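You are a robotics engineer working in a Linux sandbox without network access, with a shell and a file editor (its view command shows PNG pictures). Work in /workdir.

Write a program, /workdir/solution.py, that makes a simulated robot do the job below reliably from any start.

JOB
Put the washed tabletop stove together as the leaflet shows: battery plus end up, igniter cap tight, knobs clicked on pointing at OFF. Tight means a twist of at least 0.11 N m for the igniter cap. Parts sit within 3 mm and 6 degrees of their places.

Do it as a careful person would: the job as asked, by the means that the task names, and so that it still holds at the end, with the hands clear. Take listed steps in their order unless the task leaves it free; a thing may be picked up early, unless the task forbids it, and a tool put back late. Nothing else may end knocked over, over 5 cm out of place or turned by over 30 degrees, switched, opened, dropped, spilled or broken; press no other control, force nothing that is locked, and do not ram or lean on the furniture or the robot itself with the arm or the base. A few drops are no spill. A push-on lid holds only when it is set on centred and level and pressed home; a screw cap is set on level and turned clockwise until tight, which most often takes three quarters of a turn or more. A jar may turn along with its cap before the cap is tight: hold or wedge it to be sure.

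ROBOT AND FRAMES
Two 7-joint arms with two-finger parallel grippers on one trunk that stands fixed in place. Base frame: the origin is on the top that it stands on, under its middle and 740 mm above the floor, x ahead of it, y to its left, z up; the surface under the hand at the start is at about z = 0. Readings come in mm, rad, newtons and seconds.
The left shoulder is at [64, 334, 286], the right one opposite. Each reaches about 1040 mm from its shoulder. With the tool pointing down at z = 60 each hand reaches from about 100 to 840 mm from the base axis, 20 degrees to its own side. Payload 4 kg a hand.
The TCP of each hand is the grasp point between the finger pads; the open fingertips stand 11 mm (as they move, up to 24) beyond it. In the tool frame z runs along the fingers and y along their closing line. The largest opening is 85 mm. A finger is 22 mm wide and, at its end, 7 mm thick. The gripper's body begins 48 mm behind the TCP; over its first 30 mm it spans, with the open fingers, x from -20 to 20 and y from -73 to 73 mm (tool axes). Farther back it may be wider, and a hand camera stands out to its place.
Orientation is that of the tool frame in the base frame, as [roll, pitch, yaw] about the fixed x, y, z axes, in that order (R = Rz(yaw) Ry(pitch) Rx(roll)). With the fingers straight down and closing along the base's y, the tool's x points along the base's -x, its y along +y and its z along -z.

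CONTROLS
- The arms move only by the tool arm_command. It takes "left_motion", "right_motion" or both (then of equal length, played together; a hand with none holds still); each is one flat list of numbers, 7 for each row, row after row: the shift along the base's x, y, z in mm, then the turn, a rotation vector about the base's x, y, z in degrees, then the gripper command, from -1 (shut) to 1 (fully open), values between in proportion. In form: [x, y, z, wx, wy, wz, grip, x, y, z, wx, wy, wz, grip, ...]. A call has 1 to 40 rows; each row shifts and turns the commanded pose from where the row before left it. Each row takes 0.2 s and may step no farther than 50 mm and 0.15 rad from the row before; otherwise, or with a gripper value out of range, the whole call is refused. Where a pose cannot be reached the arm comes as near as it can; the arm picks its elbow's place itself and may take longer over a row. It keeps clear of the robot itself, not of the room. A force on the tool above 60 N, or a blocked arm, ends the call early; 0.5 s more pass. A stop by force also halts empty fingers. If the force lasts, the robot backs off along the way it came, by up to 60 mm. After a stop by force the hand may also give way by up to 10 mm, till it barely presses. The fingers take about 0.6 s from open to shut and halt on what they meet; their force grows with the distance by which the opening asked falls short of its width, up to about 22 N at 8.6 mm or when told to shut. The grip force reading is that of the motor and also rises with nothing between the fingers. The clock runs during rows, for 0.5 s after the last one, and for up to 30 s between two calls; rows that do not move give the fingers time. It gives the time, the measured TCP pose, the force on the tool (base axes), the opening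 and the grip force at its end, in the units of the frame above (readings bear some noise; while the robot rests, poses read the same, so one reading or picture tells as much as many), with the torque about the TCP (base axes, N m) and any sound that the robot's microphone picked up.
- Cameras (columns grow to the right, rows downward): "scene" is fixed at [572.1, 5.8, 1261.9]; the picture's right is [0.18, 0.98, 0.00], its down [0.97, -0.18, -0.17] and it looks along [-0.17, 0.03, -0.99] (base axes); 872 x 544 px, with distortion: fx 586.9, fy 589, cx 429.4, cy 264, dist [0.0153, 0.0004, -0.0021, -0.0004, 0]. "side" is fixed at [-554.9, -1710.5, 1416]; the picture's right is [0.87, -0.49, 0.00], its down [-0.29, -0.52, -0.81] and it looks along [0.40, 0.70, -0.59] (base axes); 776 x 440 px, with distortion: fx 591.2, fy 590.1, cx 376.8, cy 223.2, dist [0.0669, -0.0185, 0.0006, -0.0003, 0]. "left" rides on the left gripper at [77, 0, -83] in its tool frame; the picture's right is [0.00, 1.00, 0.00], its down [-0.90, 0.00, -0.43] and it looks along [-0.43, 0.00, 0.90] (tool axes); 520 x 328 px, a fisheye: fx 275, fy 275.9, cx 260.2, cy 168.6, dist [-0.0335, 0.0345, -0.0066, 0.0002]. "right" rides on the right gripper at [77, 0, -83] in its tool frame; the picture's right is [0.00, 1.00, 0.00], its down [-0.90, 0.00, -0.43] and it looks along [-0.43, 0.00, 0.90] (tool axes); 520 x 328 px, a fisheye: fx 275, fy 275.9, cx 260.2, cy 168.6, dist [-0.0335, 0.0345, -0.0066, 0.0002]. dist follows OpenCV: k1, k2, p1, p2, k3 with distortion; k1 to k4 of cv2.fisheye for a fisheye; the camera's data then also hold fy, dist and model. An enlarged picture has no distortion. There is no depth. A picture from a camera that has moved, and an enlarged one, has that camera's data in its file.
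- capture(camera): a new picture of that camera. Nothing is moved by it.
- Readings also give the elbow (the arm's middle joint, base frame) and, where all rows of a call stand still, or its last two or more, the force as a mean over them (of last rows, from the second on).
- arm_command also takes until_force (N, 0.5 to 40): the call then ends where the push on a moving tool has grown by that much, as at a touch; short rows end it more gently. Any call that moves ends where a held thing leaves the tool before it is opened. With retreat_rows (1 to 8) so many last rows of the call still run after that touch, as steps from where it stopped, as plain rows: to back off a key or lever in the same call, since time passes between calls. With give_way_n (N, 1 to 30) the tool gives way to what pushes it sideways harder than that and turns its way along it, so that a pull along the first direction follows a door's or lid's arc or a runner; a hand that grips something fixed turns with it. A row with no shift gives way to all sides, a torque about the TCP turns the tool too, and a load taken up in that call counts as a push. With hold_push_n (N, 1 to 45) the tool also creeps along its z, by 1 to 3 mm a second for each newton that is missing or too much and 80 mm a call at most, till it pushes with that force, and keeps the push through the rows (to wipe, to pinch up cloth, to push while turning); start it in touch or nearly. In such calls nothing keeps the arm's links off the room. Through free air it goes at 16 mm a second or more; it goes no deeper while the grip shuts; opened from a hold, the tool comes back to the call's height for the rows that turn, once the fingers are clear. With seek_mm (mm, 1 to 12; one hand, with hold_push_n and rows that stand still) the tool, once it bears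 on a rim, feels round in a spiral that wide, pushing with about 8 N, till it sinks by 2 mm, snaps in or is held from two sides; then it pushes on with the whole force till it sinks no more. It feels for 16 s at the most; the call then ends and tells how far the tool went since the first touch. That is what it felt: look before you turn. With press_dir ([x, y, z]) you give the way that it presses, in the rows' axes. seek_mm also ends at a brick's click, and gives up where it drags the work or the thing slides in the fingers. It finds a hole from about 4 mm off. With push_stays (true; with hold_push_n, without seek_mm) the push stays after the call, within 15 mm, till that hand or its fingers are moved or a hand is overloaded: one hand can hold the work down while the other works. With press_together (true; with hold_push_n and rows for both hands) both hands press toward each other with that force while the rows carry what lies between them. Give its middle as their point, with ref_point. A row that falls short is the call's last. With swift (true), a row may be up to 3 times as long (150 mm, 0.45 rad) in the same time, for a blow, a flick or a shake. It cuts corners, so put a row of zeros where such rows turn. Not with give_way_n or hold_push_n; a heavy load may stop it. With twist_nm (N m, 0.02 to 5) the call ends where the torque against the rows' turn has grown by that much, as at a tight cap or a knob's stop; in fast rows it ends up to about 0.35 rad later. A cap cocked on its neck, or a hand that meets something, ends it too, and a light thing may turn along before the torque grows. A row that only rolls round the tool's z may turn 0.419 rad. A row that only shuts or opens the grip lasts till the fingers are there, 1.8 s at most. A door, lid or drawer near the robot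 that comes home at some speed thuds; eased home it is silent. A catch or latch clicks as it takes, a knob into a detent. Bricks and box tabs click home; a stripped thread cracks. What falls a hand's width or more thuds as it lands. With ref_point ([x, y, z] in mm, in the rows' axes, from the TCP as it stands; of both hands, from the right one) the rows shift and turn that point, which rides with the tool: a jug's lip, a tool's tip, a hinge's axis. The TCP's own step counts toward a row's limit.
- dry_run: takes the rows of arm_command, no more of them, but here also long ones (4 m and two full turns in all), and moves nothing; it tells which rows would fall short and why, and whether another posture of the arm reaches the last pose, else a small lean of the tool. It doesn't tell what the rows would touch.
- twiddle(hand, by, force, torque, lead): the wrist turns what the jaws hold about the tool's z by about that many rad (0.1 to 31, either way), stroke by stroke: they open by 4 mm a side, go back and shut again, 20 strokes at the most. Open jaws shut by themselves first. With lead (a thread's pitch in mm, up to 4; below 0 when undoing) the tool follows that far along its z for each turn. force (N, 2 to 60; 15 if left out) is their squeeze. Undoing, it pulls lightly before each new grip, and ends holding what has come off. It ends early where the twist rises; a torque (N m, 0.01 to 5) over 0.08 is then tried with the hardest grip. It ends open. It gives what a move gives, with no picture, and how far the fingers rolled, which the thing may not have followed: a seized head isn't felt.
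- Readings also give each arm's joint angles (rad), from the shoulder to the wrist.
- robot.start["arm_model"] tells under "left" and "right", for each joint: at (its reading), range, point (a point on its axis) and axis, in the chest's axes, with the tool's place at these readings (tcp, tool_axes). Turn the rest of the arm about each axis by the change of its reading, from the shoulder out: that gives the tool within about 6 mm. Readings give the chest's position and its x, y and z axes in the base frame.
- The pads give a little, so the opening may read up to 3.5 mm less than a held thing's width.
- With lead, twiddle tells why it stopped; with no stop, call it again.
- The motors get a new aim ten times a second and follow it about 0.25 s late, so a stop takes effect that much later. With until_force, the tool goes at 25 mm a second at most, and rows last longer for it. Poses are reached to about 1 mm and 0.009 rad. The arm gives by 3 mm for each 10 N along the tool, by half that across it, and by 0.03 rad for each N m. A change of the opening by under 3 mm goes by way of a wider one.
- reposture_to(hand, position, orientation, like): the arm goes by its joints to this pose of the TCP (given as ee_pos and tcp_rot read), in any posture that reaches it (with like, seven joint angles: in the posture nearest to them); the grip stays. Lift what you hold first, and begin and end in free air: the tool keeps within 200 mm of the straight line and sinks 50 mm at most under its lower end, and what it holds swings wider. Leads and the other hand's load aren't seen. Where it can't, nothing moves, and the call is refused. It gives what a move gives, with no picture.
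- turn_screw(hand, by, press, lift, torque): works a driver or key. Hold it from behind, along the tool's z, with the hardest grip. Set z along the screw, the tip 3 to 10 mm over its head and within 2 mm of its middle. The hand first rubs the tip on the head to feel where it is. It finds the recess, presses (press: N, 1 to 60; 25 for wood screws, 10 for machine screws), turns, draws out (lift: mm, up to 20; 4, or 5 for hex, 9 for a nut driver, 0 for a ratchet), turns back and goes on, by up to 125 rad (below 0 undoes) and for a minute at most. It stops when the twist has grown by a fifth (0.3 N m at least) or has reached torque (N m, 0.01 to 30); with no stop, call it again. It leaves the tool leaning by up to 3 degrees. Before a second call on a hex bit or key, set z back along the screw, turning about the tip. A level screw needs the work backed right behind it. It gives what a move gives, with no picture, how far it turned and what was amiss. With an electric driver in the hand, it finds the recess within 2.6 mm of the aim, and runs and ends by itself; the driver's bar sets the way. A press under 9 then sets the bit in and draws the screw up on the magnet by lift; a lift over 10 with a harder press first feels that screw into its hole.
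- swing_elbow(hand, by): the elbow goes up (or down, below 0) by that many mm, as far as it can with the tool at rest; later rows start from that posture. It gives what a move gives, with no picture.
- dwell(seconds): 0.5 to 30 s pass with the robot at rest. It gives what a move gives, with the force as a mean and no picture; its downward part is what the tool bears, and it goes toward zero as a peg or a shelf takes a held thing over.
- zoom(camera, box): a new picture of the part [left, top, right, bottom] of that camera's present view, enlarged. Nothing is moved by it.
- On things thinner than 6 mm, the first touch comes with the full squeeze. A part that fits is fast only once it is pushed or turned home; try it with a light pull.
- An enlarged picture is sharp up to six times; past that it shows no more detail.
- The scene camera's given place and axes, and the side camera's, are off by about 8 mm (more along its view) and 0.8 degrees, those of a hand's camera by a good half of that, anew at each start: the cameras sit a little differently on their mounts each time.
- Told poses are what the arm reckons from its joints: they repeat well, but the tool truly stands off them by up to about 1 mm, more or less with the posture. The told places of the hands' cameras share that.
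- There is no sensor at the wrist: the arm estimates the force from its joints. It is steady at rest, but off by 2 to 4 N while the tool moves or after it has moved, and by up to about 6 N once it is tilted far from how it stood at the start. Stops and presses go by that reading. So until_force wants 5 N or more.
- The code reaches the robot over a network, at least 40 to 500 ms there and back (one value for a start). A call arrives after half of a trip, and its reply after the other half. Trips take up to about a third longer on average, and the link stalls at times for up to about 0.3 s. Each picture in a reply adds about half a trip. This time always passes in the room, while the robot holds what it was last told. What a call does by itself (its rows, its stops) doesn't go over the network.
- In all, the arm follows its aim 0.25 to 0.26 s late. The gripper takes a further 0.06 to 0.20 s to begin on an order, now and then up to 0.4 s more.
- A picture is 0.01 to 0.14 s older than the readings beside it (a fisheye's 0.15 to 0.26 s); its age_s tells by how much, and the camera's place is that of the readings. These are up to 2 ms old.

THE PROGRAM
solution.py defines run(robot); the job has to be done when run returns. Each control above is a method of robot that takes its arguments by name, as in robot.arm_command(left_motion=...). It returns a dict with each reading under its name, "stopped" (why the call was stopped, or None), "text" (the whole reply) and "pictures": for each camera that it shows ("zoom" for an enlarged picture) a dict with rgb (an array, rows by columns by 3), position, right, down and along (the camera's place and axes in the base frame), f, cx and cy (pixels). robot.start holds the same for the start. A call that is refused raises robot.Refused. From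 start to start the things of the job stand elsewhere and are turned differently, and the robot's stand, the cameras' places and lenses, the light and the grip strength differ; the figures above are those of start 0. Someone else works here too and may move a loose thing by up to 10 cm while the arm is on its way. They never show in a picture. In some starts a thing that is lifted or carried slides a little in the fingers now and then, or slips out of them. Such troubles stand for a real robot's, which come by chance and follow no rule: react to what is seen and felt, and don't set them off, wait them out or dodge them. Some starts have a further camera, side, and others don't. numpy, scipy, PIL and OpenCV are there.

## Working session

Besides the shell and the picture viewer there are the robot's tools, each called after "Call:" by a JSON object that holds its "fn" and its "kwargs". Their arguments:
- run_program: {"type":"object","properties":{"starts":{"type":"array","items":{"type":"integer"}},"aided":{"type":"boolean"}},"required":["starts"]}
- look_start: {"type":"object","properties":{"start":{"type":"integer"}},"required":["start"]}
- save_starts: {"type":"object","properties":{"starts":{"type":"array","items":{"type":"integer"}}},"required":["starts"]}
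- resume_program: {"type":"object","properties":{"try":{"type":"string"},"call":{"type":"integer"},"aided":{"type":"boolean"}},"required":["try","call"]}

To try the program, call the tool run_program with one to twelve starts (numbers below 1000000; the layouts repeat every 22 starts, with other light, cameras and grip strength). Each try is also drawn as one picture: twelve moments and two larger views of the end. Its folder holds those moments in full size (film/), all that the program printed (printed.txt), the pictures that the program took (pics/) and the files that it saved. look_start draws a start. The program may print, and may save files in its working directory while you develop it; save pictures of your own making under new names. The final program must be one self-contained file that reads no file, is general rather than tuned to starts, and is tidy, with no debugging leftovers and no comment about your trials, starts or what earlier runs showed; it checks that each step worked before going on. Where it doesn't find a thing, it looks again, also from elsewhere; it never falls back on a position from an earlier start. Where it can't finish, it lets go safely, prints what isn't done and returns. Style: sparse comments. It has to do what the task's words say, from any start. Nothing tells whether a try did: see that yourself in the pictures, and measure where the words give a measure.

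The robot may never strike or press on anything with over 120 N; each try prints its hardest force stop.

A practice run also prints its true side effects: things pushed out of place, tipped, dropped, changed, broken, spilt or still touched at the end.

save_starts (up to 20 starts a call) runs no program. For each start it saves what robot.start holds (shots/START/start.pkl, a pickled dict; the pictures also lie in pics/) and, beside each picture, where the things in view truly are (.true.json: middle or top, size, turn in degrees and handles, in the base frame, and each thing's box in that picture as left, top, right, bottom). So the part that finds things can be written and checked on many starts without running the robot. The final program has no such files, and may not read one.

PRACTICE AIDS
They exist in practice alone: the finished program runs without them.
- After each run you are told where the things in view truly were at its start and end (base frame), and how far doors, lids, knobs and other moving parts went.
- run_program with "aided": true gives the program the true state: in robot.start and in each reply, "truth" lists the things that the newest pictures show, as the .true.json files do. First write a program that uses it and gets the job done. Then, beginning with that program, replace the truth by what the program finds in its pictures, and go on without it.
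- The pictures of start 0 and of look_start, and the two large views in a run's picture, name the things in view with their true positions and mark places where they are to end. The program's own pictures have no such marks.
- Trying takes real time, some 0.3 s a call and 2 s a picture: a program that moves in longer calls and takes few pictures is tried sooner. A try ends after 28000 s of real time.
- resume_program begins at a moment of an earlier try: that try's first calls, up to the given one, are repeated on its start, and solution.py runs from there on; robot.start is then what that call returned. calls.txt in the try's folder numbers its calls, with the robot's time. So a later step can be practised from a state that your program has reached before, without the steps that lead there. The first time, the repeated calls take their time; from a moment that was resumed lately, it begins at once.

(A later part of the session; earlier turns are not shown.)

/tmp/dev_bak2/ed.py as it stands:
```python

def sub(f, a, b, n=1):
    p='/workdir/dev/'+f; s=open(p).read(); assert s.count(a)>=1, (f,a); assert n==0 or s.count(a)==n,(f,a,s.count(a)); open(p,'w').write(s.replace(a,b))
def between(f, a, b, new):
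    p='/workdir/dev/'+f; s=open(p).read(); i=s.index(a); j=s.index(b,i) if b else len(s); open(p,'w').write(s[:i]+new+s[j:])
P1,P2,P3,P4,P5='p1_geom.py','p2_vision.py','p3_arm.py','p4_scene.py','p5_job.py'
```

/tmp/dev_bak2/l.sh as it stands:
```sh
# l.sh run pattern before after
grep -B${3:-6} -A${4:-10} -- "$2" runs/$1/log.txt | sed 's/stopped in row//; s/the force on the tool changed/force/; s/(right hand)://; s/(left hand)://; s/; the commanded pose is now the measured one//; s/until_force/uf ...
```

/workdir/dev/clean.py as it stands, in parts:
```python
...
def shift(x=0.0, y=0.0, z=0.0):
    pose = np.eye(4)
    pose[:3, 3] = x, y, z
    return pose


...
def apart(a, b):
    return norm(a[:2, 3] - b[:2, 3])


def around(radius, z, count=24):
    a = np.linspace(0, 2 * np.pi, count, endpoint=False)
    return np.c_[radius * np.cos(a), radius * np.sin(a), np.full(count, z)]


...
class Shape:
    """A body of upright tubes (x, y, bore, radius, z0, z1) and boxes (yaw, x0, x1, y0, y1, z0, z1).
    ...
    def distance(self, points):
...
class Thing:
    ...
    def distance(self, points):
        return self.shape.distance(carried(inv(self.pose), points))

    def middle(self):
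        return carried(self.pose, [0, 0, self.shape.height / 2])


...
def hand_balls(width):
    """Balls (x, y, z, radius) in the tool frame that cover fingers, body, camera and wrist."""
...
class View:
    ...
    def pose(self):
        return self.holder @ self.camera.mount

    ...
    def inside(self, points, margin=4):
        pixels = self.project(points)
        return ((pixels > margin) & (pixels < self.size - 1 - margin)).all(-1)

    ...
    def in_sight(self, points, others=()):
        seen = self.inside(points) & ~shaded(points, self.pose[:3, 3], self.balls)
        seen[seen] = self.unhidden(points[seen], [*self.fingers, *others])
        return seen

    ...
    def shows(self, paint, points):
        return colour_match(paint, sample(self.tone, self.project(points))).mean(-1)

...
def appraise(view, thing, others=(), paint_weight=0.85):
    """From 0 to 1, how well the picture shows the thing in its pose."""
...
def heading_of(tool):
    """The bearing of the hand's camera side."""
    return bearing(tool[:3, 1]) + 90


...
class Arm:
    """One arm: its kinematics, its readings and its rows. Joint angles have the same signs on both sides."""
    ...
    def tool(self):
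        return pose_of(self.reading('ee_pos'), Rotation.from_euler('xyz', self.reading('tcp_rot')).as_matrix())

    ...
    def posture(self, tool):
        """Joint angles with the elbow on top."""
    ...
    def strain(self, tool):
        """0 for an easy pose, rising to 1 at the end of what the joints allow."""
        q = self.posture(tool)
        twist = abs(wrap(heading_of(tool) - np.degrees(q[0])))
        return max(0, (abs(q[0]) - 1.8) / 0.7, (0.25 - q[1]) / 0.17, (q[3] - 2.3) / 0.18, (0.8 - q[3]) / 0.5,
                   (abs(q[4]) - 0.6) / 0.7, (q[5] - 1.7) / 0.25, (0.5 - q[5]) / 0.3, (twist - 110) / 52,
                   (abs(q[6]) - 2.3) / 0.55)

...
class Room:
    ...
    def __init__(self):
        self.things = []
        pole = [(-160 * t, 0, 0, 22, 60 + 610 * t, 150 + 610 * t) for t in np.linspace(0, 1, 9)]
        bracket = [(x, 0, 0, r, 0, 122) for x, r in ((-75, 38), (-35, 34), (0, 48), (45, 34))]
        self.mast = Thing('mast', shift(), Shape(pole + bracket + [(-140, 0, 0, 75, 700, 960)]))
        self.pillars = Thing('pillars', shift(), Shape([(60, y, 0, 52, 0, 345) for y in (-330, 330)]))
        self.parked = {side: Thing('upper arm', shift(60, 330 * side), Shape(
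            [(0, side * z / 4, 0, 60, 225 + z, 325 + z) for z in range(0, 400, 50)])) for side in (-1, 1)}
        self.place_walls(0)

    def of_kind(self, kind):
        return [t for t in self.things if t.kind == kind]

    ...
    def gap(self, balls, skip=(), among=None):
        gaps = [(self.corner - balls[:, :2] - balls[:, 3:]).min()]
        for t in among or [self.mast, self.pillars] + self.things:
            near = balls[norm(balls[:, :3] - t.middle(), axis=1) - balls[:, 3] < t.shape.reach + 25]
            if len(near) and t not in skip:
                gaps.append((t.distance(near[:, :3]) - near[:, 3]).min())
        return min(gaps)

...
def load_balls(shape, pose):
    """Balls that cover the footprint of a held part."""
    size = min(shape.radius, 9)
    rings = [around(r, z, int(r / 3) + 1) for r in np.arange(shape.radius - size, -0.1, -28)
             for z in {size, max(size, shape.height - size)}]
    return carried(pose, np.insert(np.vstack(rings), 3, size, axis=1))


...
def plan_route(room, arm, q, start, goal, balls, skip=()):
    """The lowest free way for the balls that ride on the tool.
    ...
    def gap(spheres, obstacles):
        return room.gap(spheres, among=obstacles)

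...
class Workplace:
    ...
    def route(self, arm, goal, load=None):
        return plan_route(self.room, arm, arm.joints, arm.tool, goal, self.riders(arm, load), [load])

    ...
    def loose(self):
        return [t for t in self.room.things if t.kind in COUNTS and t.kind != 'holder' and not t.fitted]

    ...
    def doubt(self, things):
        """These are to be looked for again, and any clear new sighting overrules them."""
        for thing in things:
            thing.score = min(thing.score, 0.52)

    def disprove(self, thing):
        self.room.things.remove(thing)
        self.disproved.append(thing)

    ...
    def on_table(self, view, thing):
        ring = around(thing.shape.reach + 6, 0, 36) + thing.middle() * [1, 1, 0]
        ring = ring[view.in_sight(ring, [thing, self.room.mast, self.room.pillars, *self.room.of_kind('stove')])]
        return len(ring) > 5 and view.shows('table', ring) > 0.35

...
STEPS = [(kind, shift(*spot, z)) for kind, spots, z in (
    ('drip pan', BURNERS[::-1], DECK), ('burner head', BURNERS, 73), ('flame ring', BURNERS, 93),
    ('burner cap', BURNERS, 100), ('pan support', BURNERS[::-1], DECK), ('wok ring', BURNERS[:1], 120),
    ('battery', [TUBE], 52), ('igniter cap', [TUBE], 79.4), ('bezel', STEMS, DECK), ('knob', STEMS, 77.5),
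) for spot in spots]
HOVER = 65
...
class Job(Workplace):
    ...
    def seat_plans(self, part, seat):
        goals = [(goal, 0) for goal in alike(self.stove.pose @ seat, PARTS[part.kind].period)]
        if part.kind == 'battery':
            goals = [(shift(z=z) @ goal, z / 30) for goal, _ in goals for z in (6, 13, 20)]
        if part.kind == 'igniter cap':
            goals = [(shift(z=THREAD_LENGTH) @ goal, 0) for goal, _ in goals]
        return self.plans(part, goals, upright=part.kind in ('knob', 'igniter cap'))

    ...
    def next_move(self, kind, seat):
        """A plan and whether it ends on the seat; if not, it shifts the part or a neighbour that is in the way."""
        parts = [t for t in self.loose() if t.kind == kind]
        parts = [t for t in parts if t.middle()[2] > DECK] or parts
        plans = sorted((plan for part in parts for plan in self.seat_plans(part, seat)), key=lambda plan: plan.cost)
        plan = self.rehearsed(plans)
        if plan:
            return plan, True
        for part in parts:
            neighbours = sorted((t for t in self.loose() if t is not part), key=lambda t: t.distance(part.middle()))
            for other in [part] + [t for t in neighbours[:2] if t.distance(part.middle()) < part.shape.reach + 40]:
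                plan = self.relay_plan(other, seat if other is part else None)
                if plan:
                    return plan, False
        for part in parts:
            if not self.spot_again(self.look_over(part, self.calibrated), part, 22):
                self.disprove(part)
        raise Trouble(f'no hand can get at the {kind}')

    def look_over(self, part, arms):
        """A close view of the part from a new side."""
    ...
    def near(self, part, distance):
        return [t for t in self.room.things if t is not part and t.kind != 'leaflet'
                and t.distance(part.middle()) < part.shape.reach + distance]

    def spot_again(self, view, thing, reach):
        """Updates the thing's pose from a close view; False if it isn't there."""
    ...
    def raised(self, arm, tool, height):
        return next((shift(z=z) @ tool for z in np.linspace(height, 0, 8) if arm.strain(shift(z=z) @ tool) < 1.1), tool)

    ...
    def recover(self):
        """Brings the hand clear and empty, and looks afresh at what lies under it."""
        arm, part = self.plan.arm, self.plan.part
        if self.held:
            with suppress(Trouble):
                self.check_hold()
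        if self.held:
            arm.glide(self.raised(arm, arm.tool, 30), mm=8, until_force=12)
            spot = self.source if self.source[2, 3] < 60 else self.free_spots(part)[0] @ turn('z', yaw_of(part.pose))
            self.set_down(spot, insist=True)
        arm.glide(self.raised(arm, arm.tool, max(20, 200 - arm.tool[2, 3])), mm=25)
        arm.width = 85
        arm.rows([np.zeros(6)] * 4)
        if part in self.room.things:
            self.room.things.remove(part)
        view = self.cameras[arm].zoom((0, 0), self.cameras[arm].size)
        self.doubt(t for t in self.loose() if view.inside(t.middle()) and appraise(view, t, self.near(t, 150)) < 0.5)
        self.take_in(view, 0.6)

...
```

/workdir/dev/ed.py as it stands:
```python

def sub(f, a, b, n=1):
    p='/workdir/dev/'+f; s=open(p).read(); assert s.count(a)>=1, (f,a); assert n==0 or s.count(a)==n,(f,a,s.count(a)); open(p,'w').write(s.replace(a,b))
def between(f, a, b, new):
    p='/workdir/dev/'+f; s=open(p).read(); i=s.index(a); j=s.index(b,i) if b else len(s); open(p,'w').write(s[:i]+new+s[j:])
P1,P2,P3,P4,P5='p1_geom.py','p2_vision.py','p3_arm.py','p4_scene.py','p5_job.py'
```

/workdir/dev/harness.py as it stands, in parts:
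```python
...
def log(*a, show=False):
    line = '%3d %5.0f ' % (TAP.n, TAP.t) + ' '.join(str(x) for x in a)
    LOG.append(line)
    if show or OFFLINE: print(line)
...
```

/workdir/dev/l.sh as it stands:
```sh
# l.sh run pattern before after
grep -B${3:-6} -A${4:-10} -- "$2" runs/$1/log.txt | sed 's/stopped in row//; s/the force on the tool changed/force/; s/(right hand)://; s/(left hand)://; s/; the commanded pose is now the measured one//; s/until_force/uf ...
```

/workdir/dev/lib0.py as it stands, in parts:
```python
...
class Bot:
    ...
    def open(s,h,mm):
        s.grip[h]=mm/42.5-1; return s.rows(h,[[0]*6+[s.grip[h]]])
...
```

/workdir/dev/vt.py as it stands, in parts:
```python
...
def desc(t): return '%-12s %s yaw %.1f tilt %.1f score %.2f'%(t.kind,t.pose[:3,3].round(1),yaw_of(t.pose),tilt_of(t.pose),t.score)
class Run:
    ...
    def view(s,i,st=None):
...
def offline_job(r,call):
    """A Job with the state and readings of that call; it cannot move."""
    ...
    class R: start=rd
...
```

Call:
{"fn": "run_program", "kwargs": {"starts": [5,8,10,11,12,13,14,15], "aided": true}}

```text
start 5: the program ran to its end; ended at 644 s after 314 calls; force stops 0; side effects: none; picture: runs/017_start5/film.png
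truly, at the start (base frame, mm): tabletop stove middle [338.0, 30.0, 46.0], turned -91.0 degrees; drip pan middle [242.0, 573.0, 8.0], turned -58.0 degrees; burner head middle [127.0, -116.0, 13.0], turned -5.0 degrees; flame ring middle [227.0, -248.0, 7.0], turned -24.0 degrees; burner cap middle [404.0, -252.0, 6.0], turned -94.0 degrees; pan support middle [251.0, 379.0, 30.0], turned -179.0 degrees; knob bezel middle [437.0, -521.0, 5.0], turned 6.0 degrees; drip pan middle [450.0, 532.0, 8.0], turned -17.0 degrees; burner head middle [138.0, -247.0, 13.0], turned 27.0 degrees; flame ring middle [62.0, -450.0, 7.0], turned -86.0 degrees; burner cap middle [391.0, -347.0, 6.0], turned -90.0 degrees; pan support middle [438.0, 337.0, 30.0], turned -86.0 degrees; knob bezel middle [173.0, -535.0, 5.0], turned -60.0 degrees; wok ring middle [516.0, -325.0, 20.0], turned -3.0 degrees; battery middle [290.0, -408.0, 25.0], turned -8.0 degrees; stove knob middle [209.0, -453.0, 14.0], turned 167.0 degrees
truly, at the end (base frame, mm): tabletop stove middle [338.0, 30.0, 46.0], turned -91.0 degrees; drip pan middle [370.0, 135.0, 76.0], turned -132.0 degrees; burner head middle [370.0, 134.0, 86.0], turned -91.0 degrees; flame ring middle [370.0, 134.0, 100.0], turned 19.0 degrees; burner cap middle [369.0, 134.0, 106.0], turned -51.0 degrees; pan support middle [370.0, 135.0, 98.0], turned 89.0 degrees; knob bezel middle [250.0, 138.0, 73.0], turned 78.0 degrees; drip pan middle [365.0, -75.0, 76.0], turned -155.0 degrees; burner head middle [365.0, -75.0, 86.0], turned -91.0 degrees; flame ring middle [365.0, -75.0, 100.0], turned 47.0 degrees; burner cap middle [365.0, -76.0, 106.0], turned -47.0 degrees; pan support middle [366.0, -75.0, 98.0], turned -91.0 degrees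; knob bezel middle [247.0, -73.0, 73.0], turned 57.0 degrees; wok ring middle [370.0, 135.0, 140.0], turned -1.0 degrees; battery middle [248.0, 31.0, 77.0], turned 66.0 degrees; stove knob middle [250.0, 137.0, 91.0], turned -91.0 degrees
314   644 END cpu 43 pics 74

start 8: the program ran to its end; ended at 643 s after 308 calls; force stops 0; side effects: none; picture: runs/017_start8/film.png
truly, at the start (base frame, mm): tabletop stove middle [349.0, 220.0, 46.0], turned -90.0 degrees; drip pan middle [145.0, 725.0, 8.0], turned -125.0 degrees; burner head middle [30.0, -99.0, 13.0], turned 107.0 degrees; flame ring middle [254.0, -303.0, 7.0], turned 87.0 degrees; burner cap middle [390.0, -40.0, 6.0], turned -175.0 degrees; pan support middle [129.0, 486.0, 30.0], turned -176.0 degrees; knob bezel middle [173.0, 23.0, 5.0], turned 27.0 degrees; drip pan middle [443.0, 723.0, 8.0], turned -57.0 degrees; burner head middle [173.0, -117.0, 13.0], turned 40.0 degrees; flame ring middle [479.0, -298.0, 7.0], turned 15.0 degrees; burner cap middle [312.0, -155.0, 6.0], turned -71.0 degrees; pan support middle [369.0, 529.0, 30.0], turned -101.0 degrees; knob bezel middle [132.0, -212.0, 5.0], turned 82.0 degrees; wok ring middle [620.0, -132.0, 20.0], turned 7.0 degrees; battery middle [491.0, -64.0, 25.0], turned -128.0 degrees; stove knob middle [390.0, -121.0, 14.0], turned 14.0 degrees
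truly, at the end (base frame, mm): tabletop stove middle [349.0, 220.0, 46.0], turned -90.0 degrees; drip pan middle [379.0, 325.0, 76.0], turned 176.0 degrees; burner head middle [379.0, 115.0, 86.0], turned -90.0 degrees; flame ring middle [379.0, 325.0, 100.0], turned 162.0 degrees; burner cap middle [378.0, 325.0, 106.0], turned -115.0 degrees; pan support middle [379.0, 325.0, 98.0], turned 90.0 degrees; knob bezel middle [258.0, 325.0, 73.0], turned 12.0 degrees; drip pan middle [379.0, 115.0, 76.0], turned -147.0 degrees; burner head middle [379.0, 324.0, 86.0], turned -90.0 degrees; flame ring middle [379.0, 115.0, 100.0], turned 75.0 degrees; burner cap middle [379.0, 114.0, 106.0], turned -42.0 degrees; pan support middle [379.0, 115.0, 98.0], turned 180.0 degrees; knob bezel middle [259.0, 114.0, 73.0], turned 67.0 degrees; wok ring middle [378.0, 326.0, 140.0], turned 90.0 degrees; battery middle [259.0, 219.0, 77.0], turned -129.0 degrees; stove knob middle [259.0, 325.0, 91.0], turned -90.0 degrees
Trying again: the fingers missed the drip pan.
308   643 END cpu 49 pics 76

start 10: the program ran to its end; ended at 628 s after 279 calls; force stops 0; side effects: none; picture: runs/017_start10/film.png
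truly, at the start (base frame, mm): tabletop stove middle [327.0, 215.0, 46.0], turned -90.0 degrees; drip pan middle [214.0, 710.0, 8.0], turned 124.0 degrees; burner head middle [154.0, 256.0, 13.0], turned 5.0 degrees; flame ring middle [217.0, -58.0, 7.0], turned -99.0 degrees; burner cap middle [315.0, -60.0, 6.0], turned 8.0 degrees; pan support middle [111.0, 501.0, 30.0], turned 90.0 degrees; knob bezel middle [179.0, -305.0, 5.0], turned -100.0 degrees; drip pan middle [479.0, 732.0, 8.0], turned -172.0 degrees; burner head middle [149.0, 156.0, 13.0], turned -100.0 degrees; flame ring middle [290.0, -140.0, 7.0], turned -69.0 degrees; burner cap middle [380.0, -155.0, 6.0], turned 95.0 degrees; pan support middle [437.0, 546.0, 30.0], turned 105.0 degrees; knob bezel middle [504.0, -282.0, 5.0], turned 15.0 degrees; wok ring middle [565.0, -111.0, 20.0], turned 174.0 degrees; battery middle [261.0, -308.0, 25.0], turned 97.0 degrees; stove knob middle [235.0, -230.0, 14.0], turned -5.0 degrees
truly, at the end (base frame, mm): tabletop stove middle [327.0, 215.0, 46.0], turned -90.0 degrees; drip pan middle [358.0, 319.0, 76.0], turned 81.0 degrees; burner head middle [358.0, 110.0, 86.0], turned -90.0 degrees; flame ring middle [358.0, 320.0, 100.0], turned -24.0 degrees; burner cap middle [357.0, 319.0, 106.0], turned 68.0 degrees; pan support middle [357.0, 320.0, 98.0], turned 0.0 degrees; knob bezel middle [237.0, 320.0, 73.0], turned -85.0 degrees; drip pan middle [357.0, 110.0, 76.0], turned 114.0 degrees; burner head middle [357.0, 320.0, 86.0], turned -90.0 degrees; flame ring middle [357.0, 110.0, 100.0], turned -40.0 degrees; burner cap middle [357.0, 110.0, 106.0], turned 125.0 degrees; pan support middle [358.0, 110.0, 98.0], turned 0.0 degrees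; knob bezel middle [504.0, -282.0, 5.0], turned 15.0 degrees; wok ring middle [357.0, 320.0, 140.0], turned 0.0 degrees; battery middle [237.0, 215.0, 77.0], turned 97.0 degrees; stove knob middle [235.0, -230.0, 14.0], turned -5.0 degrees
Trying again: the right arm finds no free way.
Trying again: stopped in row 1 (left hand): the arm was blocked (arm near the other arm); the commanded pose is now the measured one.
Trying again: no hand can get over the bezel.
Trying again: no hand can get over the bezel.
Trying again: no hand can get over the bezel.
Trying again: no hand can get over the bezel.
Trying again: no hand can get over the bezel.
Trying again: no hand can get over the bezel.
Trying again: no hand can get over the bezel.
Trying again: no hand can get over the bezel.
Trying again: no hand can get over the bezel.
Giving up: the bezel could not be fitted. Not fitted: bezel, knob, knob.
279   628 END cpu 120 pics 74

start 11: the program ran to its end; ended at 587 s after 293 calls; force stops 0; side effects: none; picture: runs/017_start11/film.png
truly, at the start (base frame, mm): tabletop stove middle [354.0, 10.0, 46.0], turned -93.0 degrees; drip pan middle [199.0, 520.0, 8.0], turned 23.0 degrees; burner head middle [131.0, -454.0, 13.0], turned -125.0 degrees; flame ring middle [77.0, 68.0, 7.0], turned 18.0 degrees; burner cap middle [310.0, -275.0, 6.0], turned 19.0 degrees; pan support middle [213.0, 332.0, 30.0], turned -76.0 degrees; knob bezel middle [391.0, -520.0, 5.0], turned 28.0 degrees; drip pan middle [444.0, 534.0, 8.0], turned -144.0 degrees; burner head middle [161.0, -208.0, 13.0], turned -27.0 degrees; flame ring middle [403.0, -282.0, 7.0], turned -179.0 degrees; burner cap middle [378.0, -360.0, 6.0], turned -18.0 degrees; pan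 support middle [472.0, 343.0, 30.0], turned -77.0 degrees; knob bezel middle [207.0, -370.0, 5.0], turned 130.0 degrees; wok ring middle [589.0, -359.0, 20.0], turned -127.0 degrees; battery middle [303.0, -369.0, 25.0], turned -88.0 degrees; stove knob middle [299.0, -424.0, 14.0], turned -112.0 degrees
truly, at the end (base frame, mm): tabletop stove middle [354.0, 10.0, 46.0], turned -93.0 degrees; drip pan middle [389.0, 114.0, 76.0], turned -68.0 degrees; burner head middle [379.0, -95.0, 86.0], turned -93.0 degrees; flame ring middle [378.0, -96.0, 100.0], turned -15.0 degrees; burner cap middle [379.0, -96.0, 106.0], turned 46.0 degrees; pan support middle [390.0, 113.0, 98.0], turned -93.0 degrees; knob bezel middle [270.0, 120.0, 73.0], turned 101.0 degrees; drip pan middle [379.0, -95.0, 76.0], turned 78.0 degrees; burner head middle [390.0, 113.0, 86.0], turned -93.0 degrees; flame ring middle [390.0, 114.0, 100.0], turned -123.0 degrees; burner cap middle [390.0, 114.0, 106.0], turned 39.0 degrees; pan support middle [379.0, -96.0, 98.0], turned -93.0 degrees; knob bezel middle [259.0, -90.0, 73.0], turned -158.0 degrees; wok ring middle [391.0, 113.0, 140.0], turned -3.0 degrees; battery middle [265.0, 15.0, 77.0], turned -16.0 degrees; stove knob middle [259.0, -90.0, 91.0], turned -93.0 degrees
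293   587 END cpu 41 pics 72

start 12: the program ran to its end; ended at 620 s after 284 calls; force stops 0; side effects: none; picture: runs/017_start12/film.png
truly, at the start (base frame, mm): tabletop stove middle [310.0, 224.0, 46.0], turned -86.0 degrees; drip pan middle [238.0, 750.0, 8.0], turned -55.0 degrees; burner head middle [223.0, -189.0, 13.0], turned -17.0 degrees; flame ring middle [118.0, -101.0, 7.0], turned -63.0 degrees; burner cap middle [345.0, -49.0, 6.0], turned -104.0 degrees; pan support middle [224.0, 564.0, 30.0], turned -95.0 degrees; knob bezel middle [243.0, -114.0, 5.0], turned -84.0 degrees; drip pan middle [513.0, 709.0, 8.0], turned -94.0 degrees; burner head middle [150.0, -297.0, 13.0], turned -77.0 degrees; flame ring middle [40.0, -231.0, 7.0], turned 78.0 degrees; burner cap middle [422.0, -149.0, 6.0], turned -116.0 degrees; pan support middle [422.0, 547.0, 30.0], turned -94.0 degrees; knob bezel middle [541.0, -286.0, 5.0], turned 139.0 degrees; wok ring middle [579.0, -115.0, 20.0], turned 3.0 degrees; battery middle [423.0, -245.0, 25.0], turned -133.0 degrees; stove knob middle [322.0, -187.0, 14.0], turned -91.0 degrees
truly, at the end (base frame, mm): tabletop stove middle [310.0, 224.0, 46.0], turned -86.0 degrees; drip pan middle [332.0, 332.0, 76.0], turned -80.0 degrees; burner head middle [332.0, 332.0, 86.0], turned -86.0 degrees; flame ring middle [332.0, 332.0, 100.0], turned 31.0 degrees; burner cap middle [332.0, 332.0, 106.0], turned -40.0 degrees; pan support middle [332.0, 332.0, 98.0], turned -175.0 degrees; knob bezel middle [229.0, 112.0, 73.0], turned -66.0 degrees; drip pan middle [348.0, 121.0, 76.0], turned -164.0 degrees; burner head middle [348.0, 122.0, 86.0], turned -85.0 degrees; flame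 ring middle [348.0, 123.0, 100.0], turned 7.0 degrees; burner cap middle [347.0, 122.0, 106.0], turned -82.0 degrees; pan support middle [348.0, 122.0, 98.0], turned -176.0 degrees; knob bezel middle [213.0, 322.0, 73.0], turned -171.0 degrees; wok ring middle [333.0, 331.0, 140.0], turned -176.0 degrees; battery middle [221.0, 218.0, 77.0], turned -71.0 degrees; stove knob middle [213.0, 322.0, 91.0], turned -85.0 degrees
284   620 END cpu 41 pics 68

start 13: the program ran to its end; ended at 691 s after 300 calls; force stops 0; side effects: none; picture: runs/017_start13/film.png
truly, at the start (base frame, mm): tabletop stove middle [355.0, 211.0, 46.0], turned -90.0 degrees; drip pan middle [178.0, 743.0, 8.0], turned -18.0 degrees; burner head middle [13.0, -150.0, 13.0], turned 47.0 degrees; flame ring middle [174.0, -64.0, 7.0], turned -18.0 degrees; burner cap middle [332.0, -69.0, 6.0], turned -88.0 degrees; pan support middle [223.0, 566.0, 30.0], turned -98.0 degrees; knob bezel middle [259.0, -67.0, 5.0], turned 107.0 degrees; drip pan middle [504.0, 737.0, 8.0], turned 169.0 degrees; burner head middle [451.0, -361.0, 13.0], turned -163.0 degrees; flame ring middle [88.0, 175.0, 7.0], turned -38.0 degrees; burner cap middle [433.0, -63.0, 6.0], turned -66.0 degrees; pan support middle [475.0, 559.0, 30.0], turned 164.0 degrees; knob bezel middle [580.0, -207.0, 5.0], turned -90.0 degrees; wok ring middle [554.0, -83.0, 20.0], turned 91.0 degrees; battery middle [416.0, -179.0, 25.0], turned 130.0 degrees; stove knob middle [296.0, -159.0, 14.0], turned -152.0 degrees
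truly, at the end (base frame, mm): tabletop stove middle [355.0, 211.0, 46.0], turned -90.0 degrees; drip pan middle [385.0, 315.0, 76.0], turned -77.0 degrees; burner head middle [385.0, 316.0, 86.0], turned -89.0 degrees; flame ring middle [385.0, 315.0, 100.0], turned 57.0 degrees; burner cap middle [386.0, 106.0, 106.0], turned -57.0 degrees; pan support middle [385.0, 315.0, 98.0], turned 180.0 degrees; knob bezel middle [265.0, 315.0, 73.0], turned 134.0 degrees; drip pan middle [386.0, 106.0, 76.0], turned 96.0 degrees; burner head middle [386.0, 106.0, 86.0], turned -90.0 degrees; flame ring middle [386.0, 105.0, 100.0], turned 9.0 degrees; burner cap middle [384.0, 315.0, 106.0], turned -21.0 degrees; pan support middle [386.0, 106.0, 98.0], turned 90.0 degrees; knob bezel middle [266.0, 105.0, 73.0], turned -53.0 degrees; wok ring middle [385.0, 315.0, 140.0], turned -89.0 degrees; battery middle [266.0, 210.0, 77.0], turned 174.0 degrees; stove knob middle [265.0, 315.0, 91.0], turned -91.0 degrees
Trying again: the pan support is no longer where it was.
300   690 END cpu 45 pics 76

start 14: the program ran to its end; ended at 699 s after 321 calls; force stops 0; side effects: none; picture: runs/017_start14/film.png
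truly, at the start (base frame, mm): tabletop stove middle [329.0, 195.0, 46.0], turned -89.0 degrees; drip pan middle [119.0, 694.0, 8.0], turned 47.0 degrees; burner head middle [122.0, 176.0, 13.0], turned -164.0 degrees; flame ring middle [286.0, -289.0, 7.0], turned -104.0 degrees; burner cap middle [401.0, -60.0, 6.0], turned -91.0 degrees; pan support middle [197.0, 507.0, 30.0], turned -179.0 degrees; knob bezel middle [489.0, -265.0, 5.0], turned -178.0 degrees; drip pan middle [451.0, 716.0, 8.0], turned 177.0 degrees; burner head middle [113.0, 84.0, 13.0], turned 60.0 degrees; flame ring middle [271.0, -105.0, 7.0], turned -110.0 degrees; burner cap middle [383.0, -147.0, 6.0], turned -119.0 degrees; pan support middle [412.0, 534.0, 30.0], turned -80.0 degrees; knob bezel middle [36.0, -111.0, 5.0], turned -89.0 degrees; wok ring middle [572.0, -120.0, 20.0], turned 144.0 degrees; battery middle [387.0, -273.0, 7.0], turned 27.0 degrees; stove knob middle [145.0, -216.0, 14.0], turned 173.0 degrees
truly, at the end (base frame, mm): tabletop stove middle [329.0, 195.0, 46.0], turned -89.0 degrees; drip pan middle [357.0, 300.0, 76.0], turned -28.0 degrees; burner head middle [357.0, 300.0, 86.0], turned -89.0 degrees; flame ring middle [360.0, 91.0, 100.0], turned -59.0 degrees; burner cap middle [357.0, 300.0, 106.0], turned -30.0 degrees; pan support middle [358.0, 300.0, 98.0], turned 91.0 degrees; knob bezel middle [237.0, 299.0, 73.0], turned -156.0 degrees; drip pan middle [361.0, 90.0, 76.0], turned 102.0 degrees; burner head middle [360.0, 91.0, 86.0], turned -89.0 degrees; flame ring middle [357.0, 300.0, 100.0], turned -44.0 degrees; burner cap middle [360.0, 91.0, 106.0], turned -88.0 degrees; pan support middle [362.0, 90.0, 98.0], turned -179.0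 degrees; knob bezel middle [240.0, 88.0, 73.0], turned -37.0 degrees; wok ring middle [357.0, 300.0, 140.0], turned 1.0 degrees; battery middle [239.0, 193.0, 77.0], turned -78.0 degrees; stove knob middle [240.0, 89.0, 91.0], turned -88.0 degrees
Trying again: no hand can get at the battery.
321   699 END cpu 77 pics 77

start 15: the program ran to its end; ended at 744 s after 337 calls; force stops 0; side effects: none; picture: runs/017_start15/film.png
truly, at the start (base frame, mm): tabletop stove middle [336.0, 215.0, 46.0], turned -89.0 degrees; drip pan middle [184.0, 714.0, 8.0], turned -40.0 degrees; burner head middle [277.0, -87.0, 13.0], turned 177.0 degrees; flame ring middle [288.0, -186.0, 7.0], turned -101.0 degrees; burner cap middle [420.0, -45.0, 6.0], turned -83.0 degrees; pan support middle [262.0, 531.0, 30.0], turned -98.0 degrees; knob bezel middle [453.0, -240.0, 5.0], turned -96.0 degrees; drip pan middle [598.0, 717.0, 8.0], turned -98.0 degrees; burner head middle [193.0, -67.0, 13.0], turned 26.0 degrees; flame ring middle [522.0, -317.0, 7.0], turned -31.0 degrees; burner cap middle [462.0, -150.0, 6.0], turned -91.0 degrees; pan support middle [517.0, 554.0, 30.0], turned -2.0 degrees; knob bezel middle [279.0, -347.0, 5.0], turned -99.0 degrees; wok ring middle [575.0, -110.0, 20.0], turned 95.0 degrees; battery middle [368.0, -116.0, 25.0], turned 73.0 degrees; stove knob middle [156.0, -241.0, 14.0], turned 120.0 degrees
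truly, at the end (base frame, mm): tabletop stove middle [336.0, 215.0, 46.0], turned -89.0 degrees; drip pan middle [368.0, 110.0, 76.0], turned -128.0 degrees; burner head middle [364.0, 320.0, 86.0], turned -89.0 degrees; flame ring middle [365.0, 320.0, 100.0], turned -40.0 degrees; burner cap middle [364.0, 320.0, 106.0], turned -22.0 degrees; pan support middle [365.0, 319.0, 98.0], turned -179.0 degrees; knob bezel middle [245.0, 318.0, 73.0], turned -67.0 degrees; drip pan middle [364.0, 320.0, 76.0], turned -52.0 degrees; burner head middle [368.0, 110.0, 86.0], turned -89.0 degrees; flame ring middle [369.0, 110.0, 100.0], turned 31.0 degrees; burner cap middle [368.0, 110.0, 106.0], turned -59.0 degrees; pan support middle [369.0, 111.0, 98.0], turned -89.0 degrees; knob bezel middle [249.0, 109.0, 73.0], turned -38.0 degrees; wok ring middle [365.0, 320.0, 140.0], turned 1.0 degrees; battery middle [246.0, 213.0, 77.0], turned 122.0 degrees; stove knob middle [245.0, 318.0, 91.0], turned -89.0 degrees
Trying again: the fingers missed the igniter cap.
337   744 END cpu 47 pics 74
```

```bash
cd /workdir; python3 dev/st.py 017 | sed 's/ | a snap[^|]*//g' | cut -c1-700; bash dev/l.sh 017_start10 "finds no free" 9 9 190
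```

```text
017_start10 68 !out of reach | 75 !out of reach | 75 T:the right arm finds no free way (head) | 76 !out of reach | 83 !out of reach | 85 relay left burner head | 86 !blocked | 86 T:the arm was blocked (arm near the other arm) (head) | 86 !blocked | 98 relay left burner head | twist 0.52 | 277 T:no hand can get over the bezel (bezel) | 277 T:no hand can get over the bezel (bezel) | 277 T:no hand can get over the bezel (bezel) | 277 T:no hand can get over the bezel (bezel) | 277 T:no hand can get over the bezel (bezel) | 277 T:no hand can get over the bezel (bezel) | 277 T:no hand can get over the bezel (bezel) | 277 T:no hand can get over the bezel (bezel) | 277 T:no hand can get over the bez
017_start11 119 seated True cap sc0.97 [1.6, 1.2, 0.2, -0.0, -0.4, 0.0] | 196 lower cap 3.737 | twist 0.58 | snap | 265 relay right knob | snap
017_start12 102 load ring sc0.26 t0.2/0 [-0.9, -0.0, -0.7, -0.0, -0.0, 0.3] e0.6 | 175 seated True ring sc0.72 [1.8, -0.9, 0.3, -0.1, 0.6, 0.1] | twist 0.50 | 238 seated True bezel sc0.90 [2.0, 1.1, 0.1, -0.2, 0.1, 0.0] | snap | 267 seated True knob sc0.89 [1.7, 1.1, 0.4, -0.1, -0.1, -0.3] | snap
017_start13 141 T:the pan support is no longer where it was (support) | 205 load cap sc0.80 t3.0/None [0.4, 0.1, -0.8, -0.1, -3.1, -0.4] e0.0 | 207 lower cap 2.075 | twist 0.42 | snap | snap
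017_start14 176 T:no hand can get at the battery (battery) | 177 relay right igniter cap | 179 spot battery sc0.64 d 1.1 -2.3 -0.  | 198 load battery sc0.89 t10.2/0 [5.4, 0.5, 7.7, -0.2, 10.2, -0.6] e4.9 | 200 lower battery 15.17 | 203 load battery sc0.97 t0.9/11 [5.7, -0.5, 7.7, -0.1, 10.3, 0.8] e4.8 | 205 lower battery 14.95 | 206 !seek_mm | 209 seated False battery sc0.33 [-0.4, -4.7, -0.0, 0.4, -0.2, -0.0] | twist 0.27 | snap | 290 relay right knob | snap
017_start15 128 seated True cap sc0.91 [0.3, -2.0, -0.6, 1.3, -0.5, 0.0] | 179 load battery sc0.98 t0.7/0 [-1.9, 0.3, 2.4, -0.0, 0.5, 0.2] e2.8 | 181 lower battery 27.48 | 184 load battery sc0.92 t0.2/1 [-1.8, 0.3, 2.3, 0.0, 0.5, 0.2] e2.7 | 189 relay left igniter cap | 209 T:the fingers missed the igniter cap (cap) | twist 0.53 | 254 load bezel sc0.93 t1.7/0 [-1.5, 0.1, 1.3, -0.5, -1.5, -0.4] e1.9 | 256 lower bezel 5.560 | 259 load bezel sc0.92 t0.0/2 [-1.5, 0.2, 1.2, -0.5, -1.5, -0.5] e2.0 | 261 lower bezel 5.396 | 262 !seek_mm | 278 relay left knob | snap | 306 relay left knob | snap
017_start5 51 load pan sc0.85 t0.7/1 [-2.7, 0.4, -0.6, 0.0, 0.6, -2.4] e0.4 | 141 spot pan support sc0.47 d 0.5  0.8 -0.2 | 168 spot wok ring sc0.51 d1.1 0.5 0.1 | 174 load ring sc0.60 t1.4/2 [0.1, 0.4, 3.1, -1.5, 0.4, 0.0] e1.3 | 189 lower battery 29.07 | 205 load cap sc0.88 t3.5/None [0.6, 0.1, -0.4, -0.2, 3.6, 0.2] e0.0 | twist 0.29 | 257 relay right knob | snap | 284 relay right knob | snap
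017_start8 38 T:the fingers missed the drip pan (pan) | 201 relay right igniter cap | twist 0.38 | snap | snap
 67 117 next_move == right burner head [154.4 255.5 -0. ] y5.3 t0.0 s0.90 cost 3.28 lean 22 open 57 final True goal [357.4 110.3 73. ] 
 68 123 27r R [157.5 251.3 130.8] F [ 1.9 0.7 -2.3] Tz 0.10 op 57.5 right hand out of reach, approached as far as the arm can: row 24 (row 24: the arm would meet the other arm; short by 5.0 
 69 125 3r R [152.8 254.6 93.8] F [ 0.4 2.1 -0.7] Tz -0.06 op 57.5 
 70 125 spot_again True burner head [154.3 255.6 0.2] y5.0 t0.0 s0.90 sc 0.83 TRUE d[ 0.3 -0.4 -0.3] y5.0 t0 z[0.0, 25.0] #28
 71 126 2r R [153.3 253.7 90.4] F [-0.3 0.7 -0.2] Tz -0.06 op 57.5 
 72 129 13r R {'uf': 8} [153.5 253.4 29.6] F [ 1.1 1.2 -0.6] Tz -0.01 op 57.5 
 73 131 1r R [154.1 253.9 29.9] F [ 0.1 0.8 -1.6] Tz -0.11 op 52.1 
 74 132 2r R [153.8 253.4 54. ] F [ 0.4 1.1 -3.8] Tz -0.16 op 52.1 
 75 133 16r R [154.1 253.4 117.5] F [ 0.7 0.6 -3.1] Tz -0.01 op 52.1 right hand out of reach, approached as far as the arm can: row 2 (row 2: the arm would meet the other arm; short by 21.0 
 75 133 TROUBLE the right arm finds no free way
 76 134 4r R {'uf': 12} [153.8 253.6 117.4] F [ 0.9 0.6 -3.1] Tz 0.04 op 52.1 right hand out of reach, approached as far as the arm can: row 1 (row 1: the arm would meet the other arm; short
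 77 135 4r R [153.8 254.4 95.6] F [-0.9 2.1 -1.2] Tz -0.09 op 52.1 
 78 135 sight_load burner head sc 0.78 t0.1 slid [-0. -0. 0.3 0.1 0.2 -0.3] TRUE d[ 0.1 -1. 0.7] y5.0 t0 z[66.0, 91.0] #29
 79 137 3r R [153.1 253.4 95.7] F [ 0.7 1.7 -2. ] Tz -0.01 op 52.1 
 80 140 16r R {'uf': 8} [152.3 254.1 30. ] F [-0.9 0. -0.1] Tz 0.10 op 52.1 
 80 140 lower 0.40572204678094437 
 81 142 1r R [153.3 253.6 29.6] F [-0.5 1.6 -1. ] Tz -0.08 op 59.1 
 82 143 5r R [153.3 254. 94.3] F [ 1.3 -0.5 -0.7] Tz 0.00 op 59.1 
 83 144 5r R [152.9 253.5 110.5] F [ 0.7 0.4 -2.9] Tz 0.00 op 59.1 right hand out of reach, approached as far as the arm can: row 1 (row 1: the arm would meet the other arm; short by 5.0 mm 
```

```bash
cd /workdir && sed -n '/^ 83 /,/^ 89 /p' runs/017_start10/log.txt | sed 's/  */ /g' | cut -c1-170; sed -n '/^27[2-7] /p' runs/017_start10/log.txt | sed 's/  */ /g' | cut -c1-150 | head -12; cat > /tmp/a.py <<'E'
exec(open('/workdir/dev/vt.py').read())
r=Run('017_start10')
for call in (68,75,83):
    j=offline_job(r,call);L,R=j.arms
    a,b=L.balls(),R.balls();d=norm(a[:,None,:3]-b[:,:3],axis=2)-a[:,3:]-b[:,3];i,k=np.unravel_index(d.argmin(),d.shape)
    print(call,L.joints,R.joints,'gap',d.min().round(1),i,a[i],k,b[k],'pillar',j.room.gap(b,among=[j.room.pillars]),'parked',j.room.gap(b,among=[j.room.parked[1]]))
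j=offline_job(r,277)
for arm in j.arms: print(arm.name,arm.tool[:3,3],arm.joints,arm.strain(arm.tool),heading_of(arm.tool))
part=[t for t in j.loose() if t.kind=='bezel'][0];print(desc(part))
pl=j.seat_plans(part,STEPS[-3][1]);print(len(pl))
for p in pl[:3]:
    arm=p.arm;start=part.pose@p.grasp.tool;end=p.goal@p.grasp.tool
    balls = np.vstack([hand_balls(46), load_balls(part.shape, inv(p.grasp.tool))])
    carry = plan_route(j.room, arm, arm.posture(start), start, shift(z=35) @ end, balls, [part])
    fetch=j.route(arm,j.raised(arm,start,HOVER));print(arm.name,p.cost,bool(carry),bool(fetch))
E
python3 /tmp/a.py
```

```text
 83 144 5r R [152.9 253.5 110.5] F [ 0.7 0.4 -2.9] Tz 0.00 op 59.1 right hand out of reach, approached as far as the arm can: row 1 (row 1: the arm would meet the other a
 84 146 4r R [157.5 250.6 107.7] F [ 3.1 -2.8 -4.7] Tz -0.02 op 84.0 
 85 146 take_in right missing ['pan support'] #30
 85 146 STATE burner head
 85 146 next_move == left burner head [154.3 255.8 -0. ] y5.2 t0.0 s0.86 cost 2.59 lean 42 open 57 final False goal [425. -65. 0.] 
 86 150 36r R [158.2 250.5 107.4] F [ 0.1 -0.1 -1.9] Tz -0.02 op 84.8 STOP stopped in row 1 (left hand): the arm was blocked (arm near stops so far: 1
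 86 150 TROUBLE stopped in row 1 (left hand): the arm was blocked (arm near the other arm); the commanded pose is now the measured one
 87 151 1r L [196.6 705.7 220. ] F [ 0.9 1.1 -0.4] Tz -0.10 op 11.9 stops so far: 1
 88 153 4r L [196.6 705.8 219.6] F [ 1.1 1.2 -0.3] Tz -0.10 op 85.3 stops so far: 1
 89 153 take_in left missing ['burner head', 'flame ring', 'burner cap', 'pan support', 'wok ring', 'igniter cap', 'bezel', 'knob', 'battery'] #31
272 588 sight_load bezel sc 0.78 t0.3 slid [-0.8 0.2 0.3 0. -0.1 -0.1] TRUE d[ 0.1 -0.3 0.5] y-85.0 t0 z[113.0, 122.0] #72
272 588 sight_stove [0.58, -0.33, -0.0, -0.0, 0.0, -0.0] #72
273 590 6r L [239.2 319. 116.5] F [ 1.1 1.2 -1.2] Tz 0.15 op 45.1 stops so far: 1
274 592 7r L {'until_force': 8} [239.2 319.1 92.9] F [0.2 0.9 1.2] Tz 0.08 op 45.1 STOP stopped in row 7 (left hand): the force on the tool changed st
274 592 lower 0.07306718105442656 
275 594 1r L [239.2 319.1 92.8] F [0.4 0.9 0.8] Tz 0.07 op 53.2 stops so far: 1
276 595 6r L [238.9 318.3 158.2] F [0.6 1.1 0. ] Tz -0.17 op 53.2 stops so far: 1
277 595 sight_stove [0.35, 0.21, 0.02, 0.0, -0.0, 0.0] #73
277 595 is_seated True bezel sc 0.85 off [0.8 0.1 0. 0.2 0.1 0. ] TRUE d[ 0.6 0.1 -0.5] y-85.0 t0 z[68.0, 77.0] #73
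277 595 STATE bezel
277 595 next_move log failed AttributeError("'str' object has no attribute 'arm'")
277 595 TROUBLE no hand can get over the bezel
68 [ 0.7   0.38  0.71  1.84 -0.29  1.02  0.31] [ 1.24  0.71  0.47  1.6  -0.85  0.77 -1.82] gap 36.3 0 [ 77.25 344.47 341.54  62.  ] 66 [113.76 206.6  294.03  52.  ] pillar -74.72438011541628 parked 19.465735256056774
75 [ 0.7   0.38  0.71  1.84 -0.29  1.02  0.31] [ 1.24  0.73  0.47  1.62 -0.89  0.73 -1.8 ] gap 40.8 0 [ 77.25 344.47 341.54  62.  ] 67 [102.02 192.93 322.16  52.  ] pillar -73.91160822720627 parked 21.96447559233637
83 [ 0.7   0.38  0.71  1.84 -0.29  1.02  0.31] [ 1.35  0.71  0.3   1.63 -0.77  0.65 -1.88] gap 42.6 0 [ 77.25 344.47 341.54  62.  ] 67 [ 98.81 191.42 316.17  52.  ] pillar -74.81547845059106 parked 22.06701107183548
left [238.9 318.3 158.2] [ 0.47  0.14 -0.71  2.35  0.19  0.89  0.15] 0.9301797477706782 -30.061797602813854
right [  59.5 -729.8  199.9] [-1.58  0.34  0.01  1.82 -0.01  0.99  0.01] 0 269.8170839235569
bezel        [-75.3 -15.1  -0. ] yaw 0.0 tilt 0.0 score 0.70
0
```

```bash
cd /workdir && python3 - <<'E'
exec(open('dev/ed.py').read())
sub(P3,'''        self.parked = {side: Thing('upper arm', shift(60, 330 * side), Shape(
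            [(0, side * z / 4, 0, 60, 225 + z, 325 + z) for z in range(0, 400, 50)])) for side in (-1, 1)}''',
'''        self.parked = {side: Thing('upper arm', shift(60, 330 * side), Shape(
            [(0, 0, 0, 90, 225, 350)] + [(0, side * z / 4, 0, 60, 225 + z, 325 + z) for z in range(100, 400, 50)]))
            for side in (-1, 1)}''')
sub(P5,'''        for part in parts:
            if not self.spot_again(self.look_over(part, self.calibrated), part, 22):
                self.disprove(part)
''','''        for part in parts:
            with suppress(Trouble):
                if self.spot_again(self.look_over(part, self.calibrated), part, 22):
                    continue
            self.disprove(part)
''')
sub(P5,"self.doubt(t for t in self.loose() if view.inside(t.middle()) and appraise(view, t, self.near(t, 150)) < 0.5)",
"""self.doubt(t for t in self.loose() if apart(t.pose, arm.tool) < 170 and view.inside(t.middle())
                   and appraise(view, t, self.near(t, 150)) < 0.4)""")
sub(P4,'''        ring = around(thing.shape.reach + 6, 0, 36) + thing.middle() * [1, 1, 0]
        ring = ring[view.in_sight(ring, [thing, self.room.mast, self.room.pillars, *self.room.of_kind('stove')])]
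        return len(ring) > 5 and view.shows('table', ring) > 0.35''','''        fixed = [self.room.mast, self.room.pillars, *self.room.of_kind('stove')]
        if any(t.distance(thing.middle()) < 5 for t in fixed):
            return False
        ring = around(thing.shape.reach + 6, 0, 36) + thing.middle() * [1, 1, 0]
        ring = ring[view.in_sight(ring, [thing, *fixed])]
        return len(ring) > 5 and view.shows('table', ring) > 0.35''')
E
cat > dev/sl.py <<'E'
exec(open('/workdir/dev/vt.py').read())
import re
for d in [d for a in sys.argv[1:] for d in sorted(glob.glob(f'/workdir/runs/{a}*'))]:
    r=Run(os.path.basename(d));log=open(d+'/log.txt').read();last=np.zeros(3)
    for m in re.finditer(r'(next_move)|spot_again True .*TRUE d\[(.*?)\]|sight_load \w* (.*) sc ([\d.]+) t([\d.]+) slid \[(.*?)\] TRUE d\[(.*?)\] y\S+ t(\d+).*#(\d+)',log):
        if m[1]: first=True;fs=True;continue
        if m[2]:
            if fs: last=np.array(m[2].split(),float);fs=False
            continue
        if not first: continue
        first=False
        call,cam,_,rd,_=r.pics[int(m[9])];R=Arm(None,rd,cam).tool[:3,:3]
        s=np.array(m[6].split(),float);e=np.array(m[7].split(),float)
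        true=s[:3]-R.T@e
        if abs(true).max()>1.7 or abs(s[:3]).max()>1.6 or int(m[8])>1: print(d[-11:],m[9],m[3],'est',s.round(1).tolist(),'true',true.round(1).tolist(),'tilt',m[8],'down',(-R[2]).round(2).tolist())
E
python3 dev/sl.py 014 015 017
```

```text
/014_start0 47 pan support est [6.1, 0.1, 2.8, -0.2, 6.1, -0.2] true [7.2, -0.1, 1.9] tilt 6 down [0.21, -0.01, 0.98]
/014_start0 50 wok ring est [0.1, 0.5, 1.6, -1.0, -0.2, 0.1] true [1.1, 1.5, 2.0] tilt 1 down [-0.01, 0.0, 1.0]
/014_start2 24 drip pan est [0.5, 0.5, 3.3, -0.7, -0.1, 0.7] true [0.2, 0.5, 2.5] tilt 1 down [-0.0, 0.0, 1.0]
/014_start2 27 drip pan est [-3.3, 0.4, 1.0, -0.7, 0.3, -2.6] true [-3.5, 0.3, 1.8] tilt 0 down [0.38, 0.0, 0.93]
/014_start2 36 flame ring est [-0.1, -0.0, 6.0, 0.0, -0.1, -0.1] true [-0.5, -0.1, 5.9] tilt 0 down [-0.0, -0.0, 1.0]
/014_start2 56 wok ring est [-0.0, 1.0, 3.3, -0.6, 0.1, 0.6] true [0.1, 0.1, 2.8] tilt 2 down [0.0, 0.0, 1.0]
/014_start4 22 drip pan est [1.6, -0.4, 0.5, 0.5, -0.1, -1.4] true [2.1, -0.9, 1.0] tilt 1 down [-0.0, 0.0, 1.0]
/014_start4 63 wok ring est [-0.5, 0.8, 1.5, -0.8, 0.2, -0.5] true [-0.3, 0.2, 2.0] tilt 1 down [0.0, 0.01, 1.0]
/014_start7 18 drip pan est [-1.9, 0.2, 11.0, -0.7, 1.2, -0.4] true [-0.6, 1.0, 8.3] tilt 3 down [0.0, 0.0, 1.0]
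/014_start7 21 drip pan est [0.2, 0.9, 2.9, -1.4, 0.3, 0.3] true [0.4, 0.5, 3.6] tilt 1 down [0.01, -0.0, 1.0]
/014_start7 27 burner head est [0.6, -0.2, 1.9, -1.1, -0.1, -3.9] true [-0.1, -0.5, 2.1] tilt 0 down [0.37, -0.0, 0.93]
/014_start7 47 pan support est [0.8, 0.1, -0.2, -0.2, 0.5, -0.2] true [1.8, -0.3, -0.6] tilt 1 down [0.21, 0.0, 0.98]
015_start10 71 wok ring est [-0.3, 0.8, 2.0, -1.6, -0.2, 0.2] true [-0.6, 0.5, 2.1] tilt 1 down [-0.0, 0.01, 1.0]
/015_start2 23 drip pan est [-3.4, -0.1, 1.0, -0.4, -0.2, -3.0] true [-3.4, 0.9, 1.0] tilt 1 down [0.37, 0.0, 0.93]
/015_start2 52 wok ring est [0.2, 0.7, 1.8, -1.4, 0.3, 0.3] true [0.8, 0.9, 2.0] tilt 1 down [0.0, 0.01, 1.0]
/015_start3 16 drip pan est [1.3, 0.8, 1.8, -0.7, -0.1, 0.8] true [0.8, 0.6, 2.1] tilt 1 down [0.0, -0.0, 1.0]
/015_start6 65 knob est [0.4, -0.1, 1.0, 0.1, 0.2, 0.0] true [-0.5, -0.9, 1.8] tilt 0 down [0.0, 0.0, 1.0]
/015_start8 46 drip pan est [-0.6, 0.5, 1.8, -0.6, 0.1, -0.5] true [-0.6, 0.5, 2.0] tilt 1 down [-0.0, 0.0, 1.0]
/015_start9 29 flame ring est [-0.8, -0.1, 3.1, -0.1, 0.1, -0.2] true [-0.9, 0.2, 3.1] tilt 0 down [-0.0, 0.0, 1.0]
017_start10 23 drip pan est [-1.6, 0.4, 1.6, -0.7, -0.6, -1.0] true [-1.7, 0.9, 1.3] tilt 1 down [-0.0, 0.0, 1.0]
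017_start10 63 wok ring est [-0.1, 1.6, 2.0, -1.2, 0.2, -0.1] true [-0.2, 0.2, 2.6] tilt 2 down [-0.0, 0.0, 1.0]
017_start11 22 drip pan est [-2.6, 0.4, -0.1, -0.7, -0.2, -2.4] true [-2.4, 0.6, -0.1] tilt 0 down [0.21, -0.0, 0.98]
017_start12 21 drip pan est [-1.8, 0.6, 0.6, -0.4, -0.3, -1.5] true [-0.9, 0.3, 0.1] tilt 0 down [-0.0, 0.01, 1.0]
017_start13 55 wok ring est [-0.4, 1.0, 2.4, -1.5, 0.1, -0.1] true [0.1, 1.1, 2.9] tilt 2 down [0.0, 0.01, 1.0]
017_start14 43 pan support est [0.4, -0.1, -1.5, 0.1, -0.0, 0.1] true [0.5, 0.0, -2.1] tilt 1 down [-0.0, -0.01, 1.0]
017_start14 46 pan support est [1.4, -0.2, -0.5, -0.2, 0.2, 0.0] true [1.8, -0.7, -0.6] tilt 1 down [0.0, -0.0, 1.0]
017_start14 49 wok ring est [0.2, 1.2, 1.1, -1.3, 0.3, -0.0] true [0.9, 1.0, 2.2] tilt 2 down [0.0, 0.0, 1.0]
017_start14 56 battery est [5.4, 0.5, 7.7, -0.2, 10.2, -0.6] true [3.3, 0.4, 2.6] tilt 0 down [-0.71, 0.0, 0.71]
017_start15 47 battery est [-1.9, 0.3, 2.4, -0.0, 0.5, 0.2] true [0.9, 0.2, -0.4] tilt 0 down [-0.0, -0.0, 1.0]
/017_start5 22 drip pan est [-2.7, 0.4, -0.6, 0.0, 0.6, -2.4] true [-3.0, 0.8, -0.9] tilt 1 down [0.21, 0.0, 0.98]
/017_start5 49 wok ring est [0.1, 0.4, 3.1, -1.5, 0.4, 0.0] true [0.3, 1.9, 2.3] tilt 2 down [-0.0, 0.0, 1.0]
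/017_start5 52 battery est [-1.9, -0.2, 0.8, 0.2, -0.0, -0.5] true [-1.6, -0.1, -0.4] tilt 1 down [0.2, 0.01, 0.98]
/017_start8 24 drip pan est [-0.7, 0.7, 1.7, -0.8, -0.3, -0.8] true [-0.8, 0.6, 2.1] tilt 1 down [0.0, -0.01, 1.0]
/017_start8 51 pan support est [1.2, 0.1, 0.9, 0.0, 1.0, 0.4] true [1.6, 0.4, 1.6] tilt 2 down [0.2, -0.0, 0.98]
```

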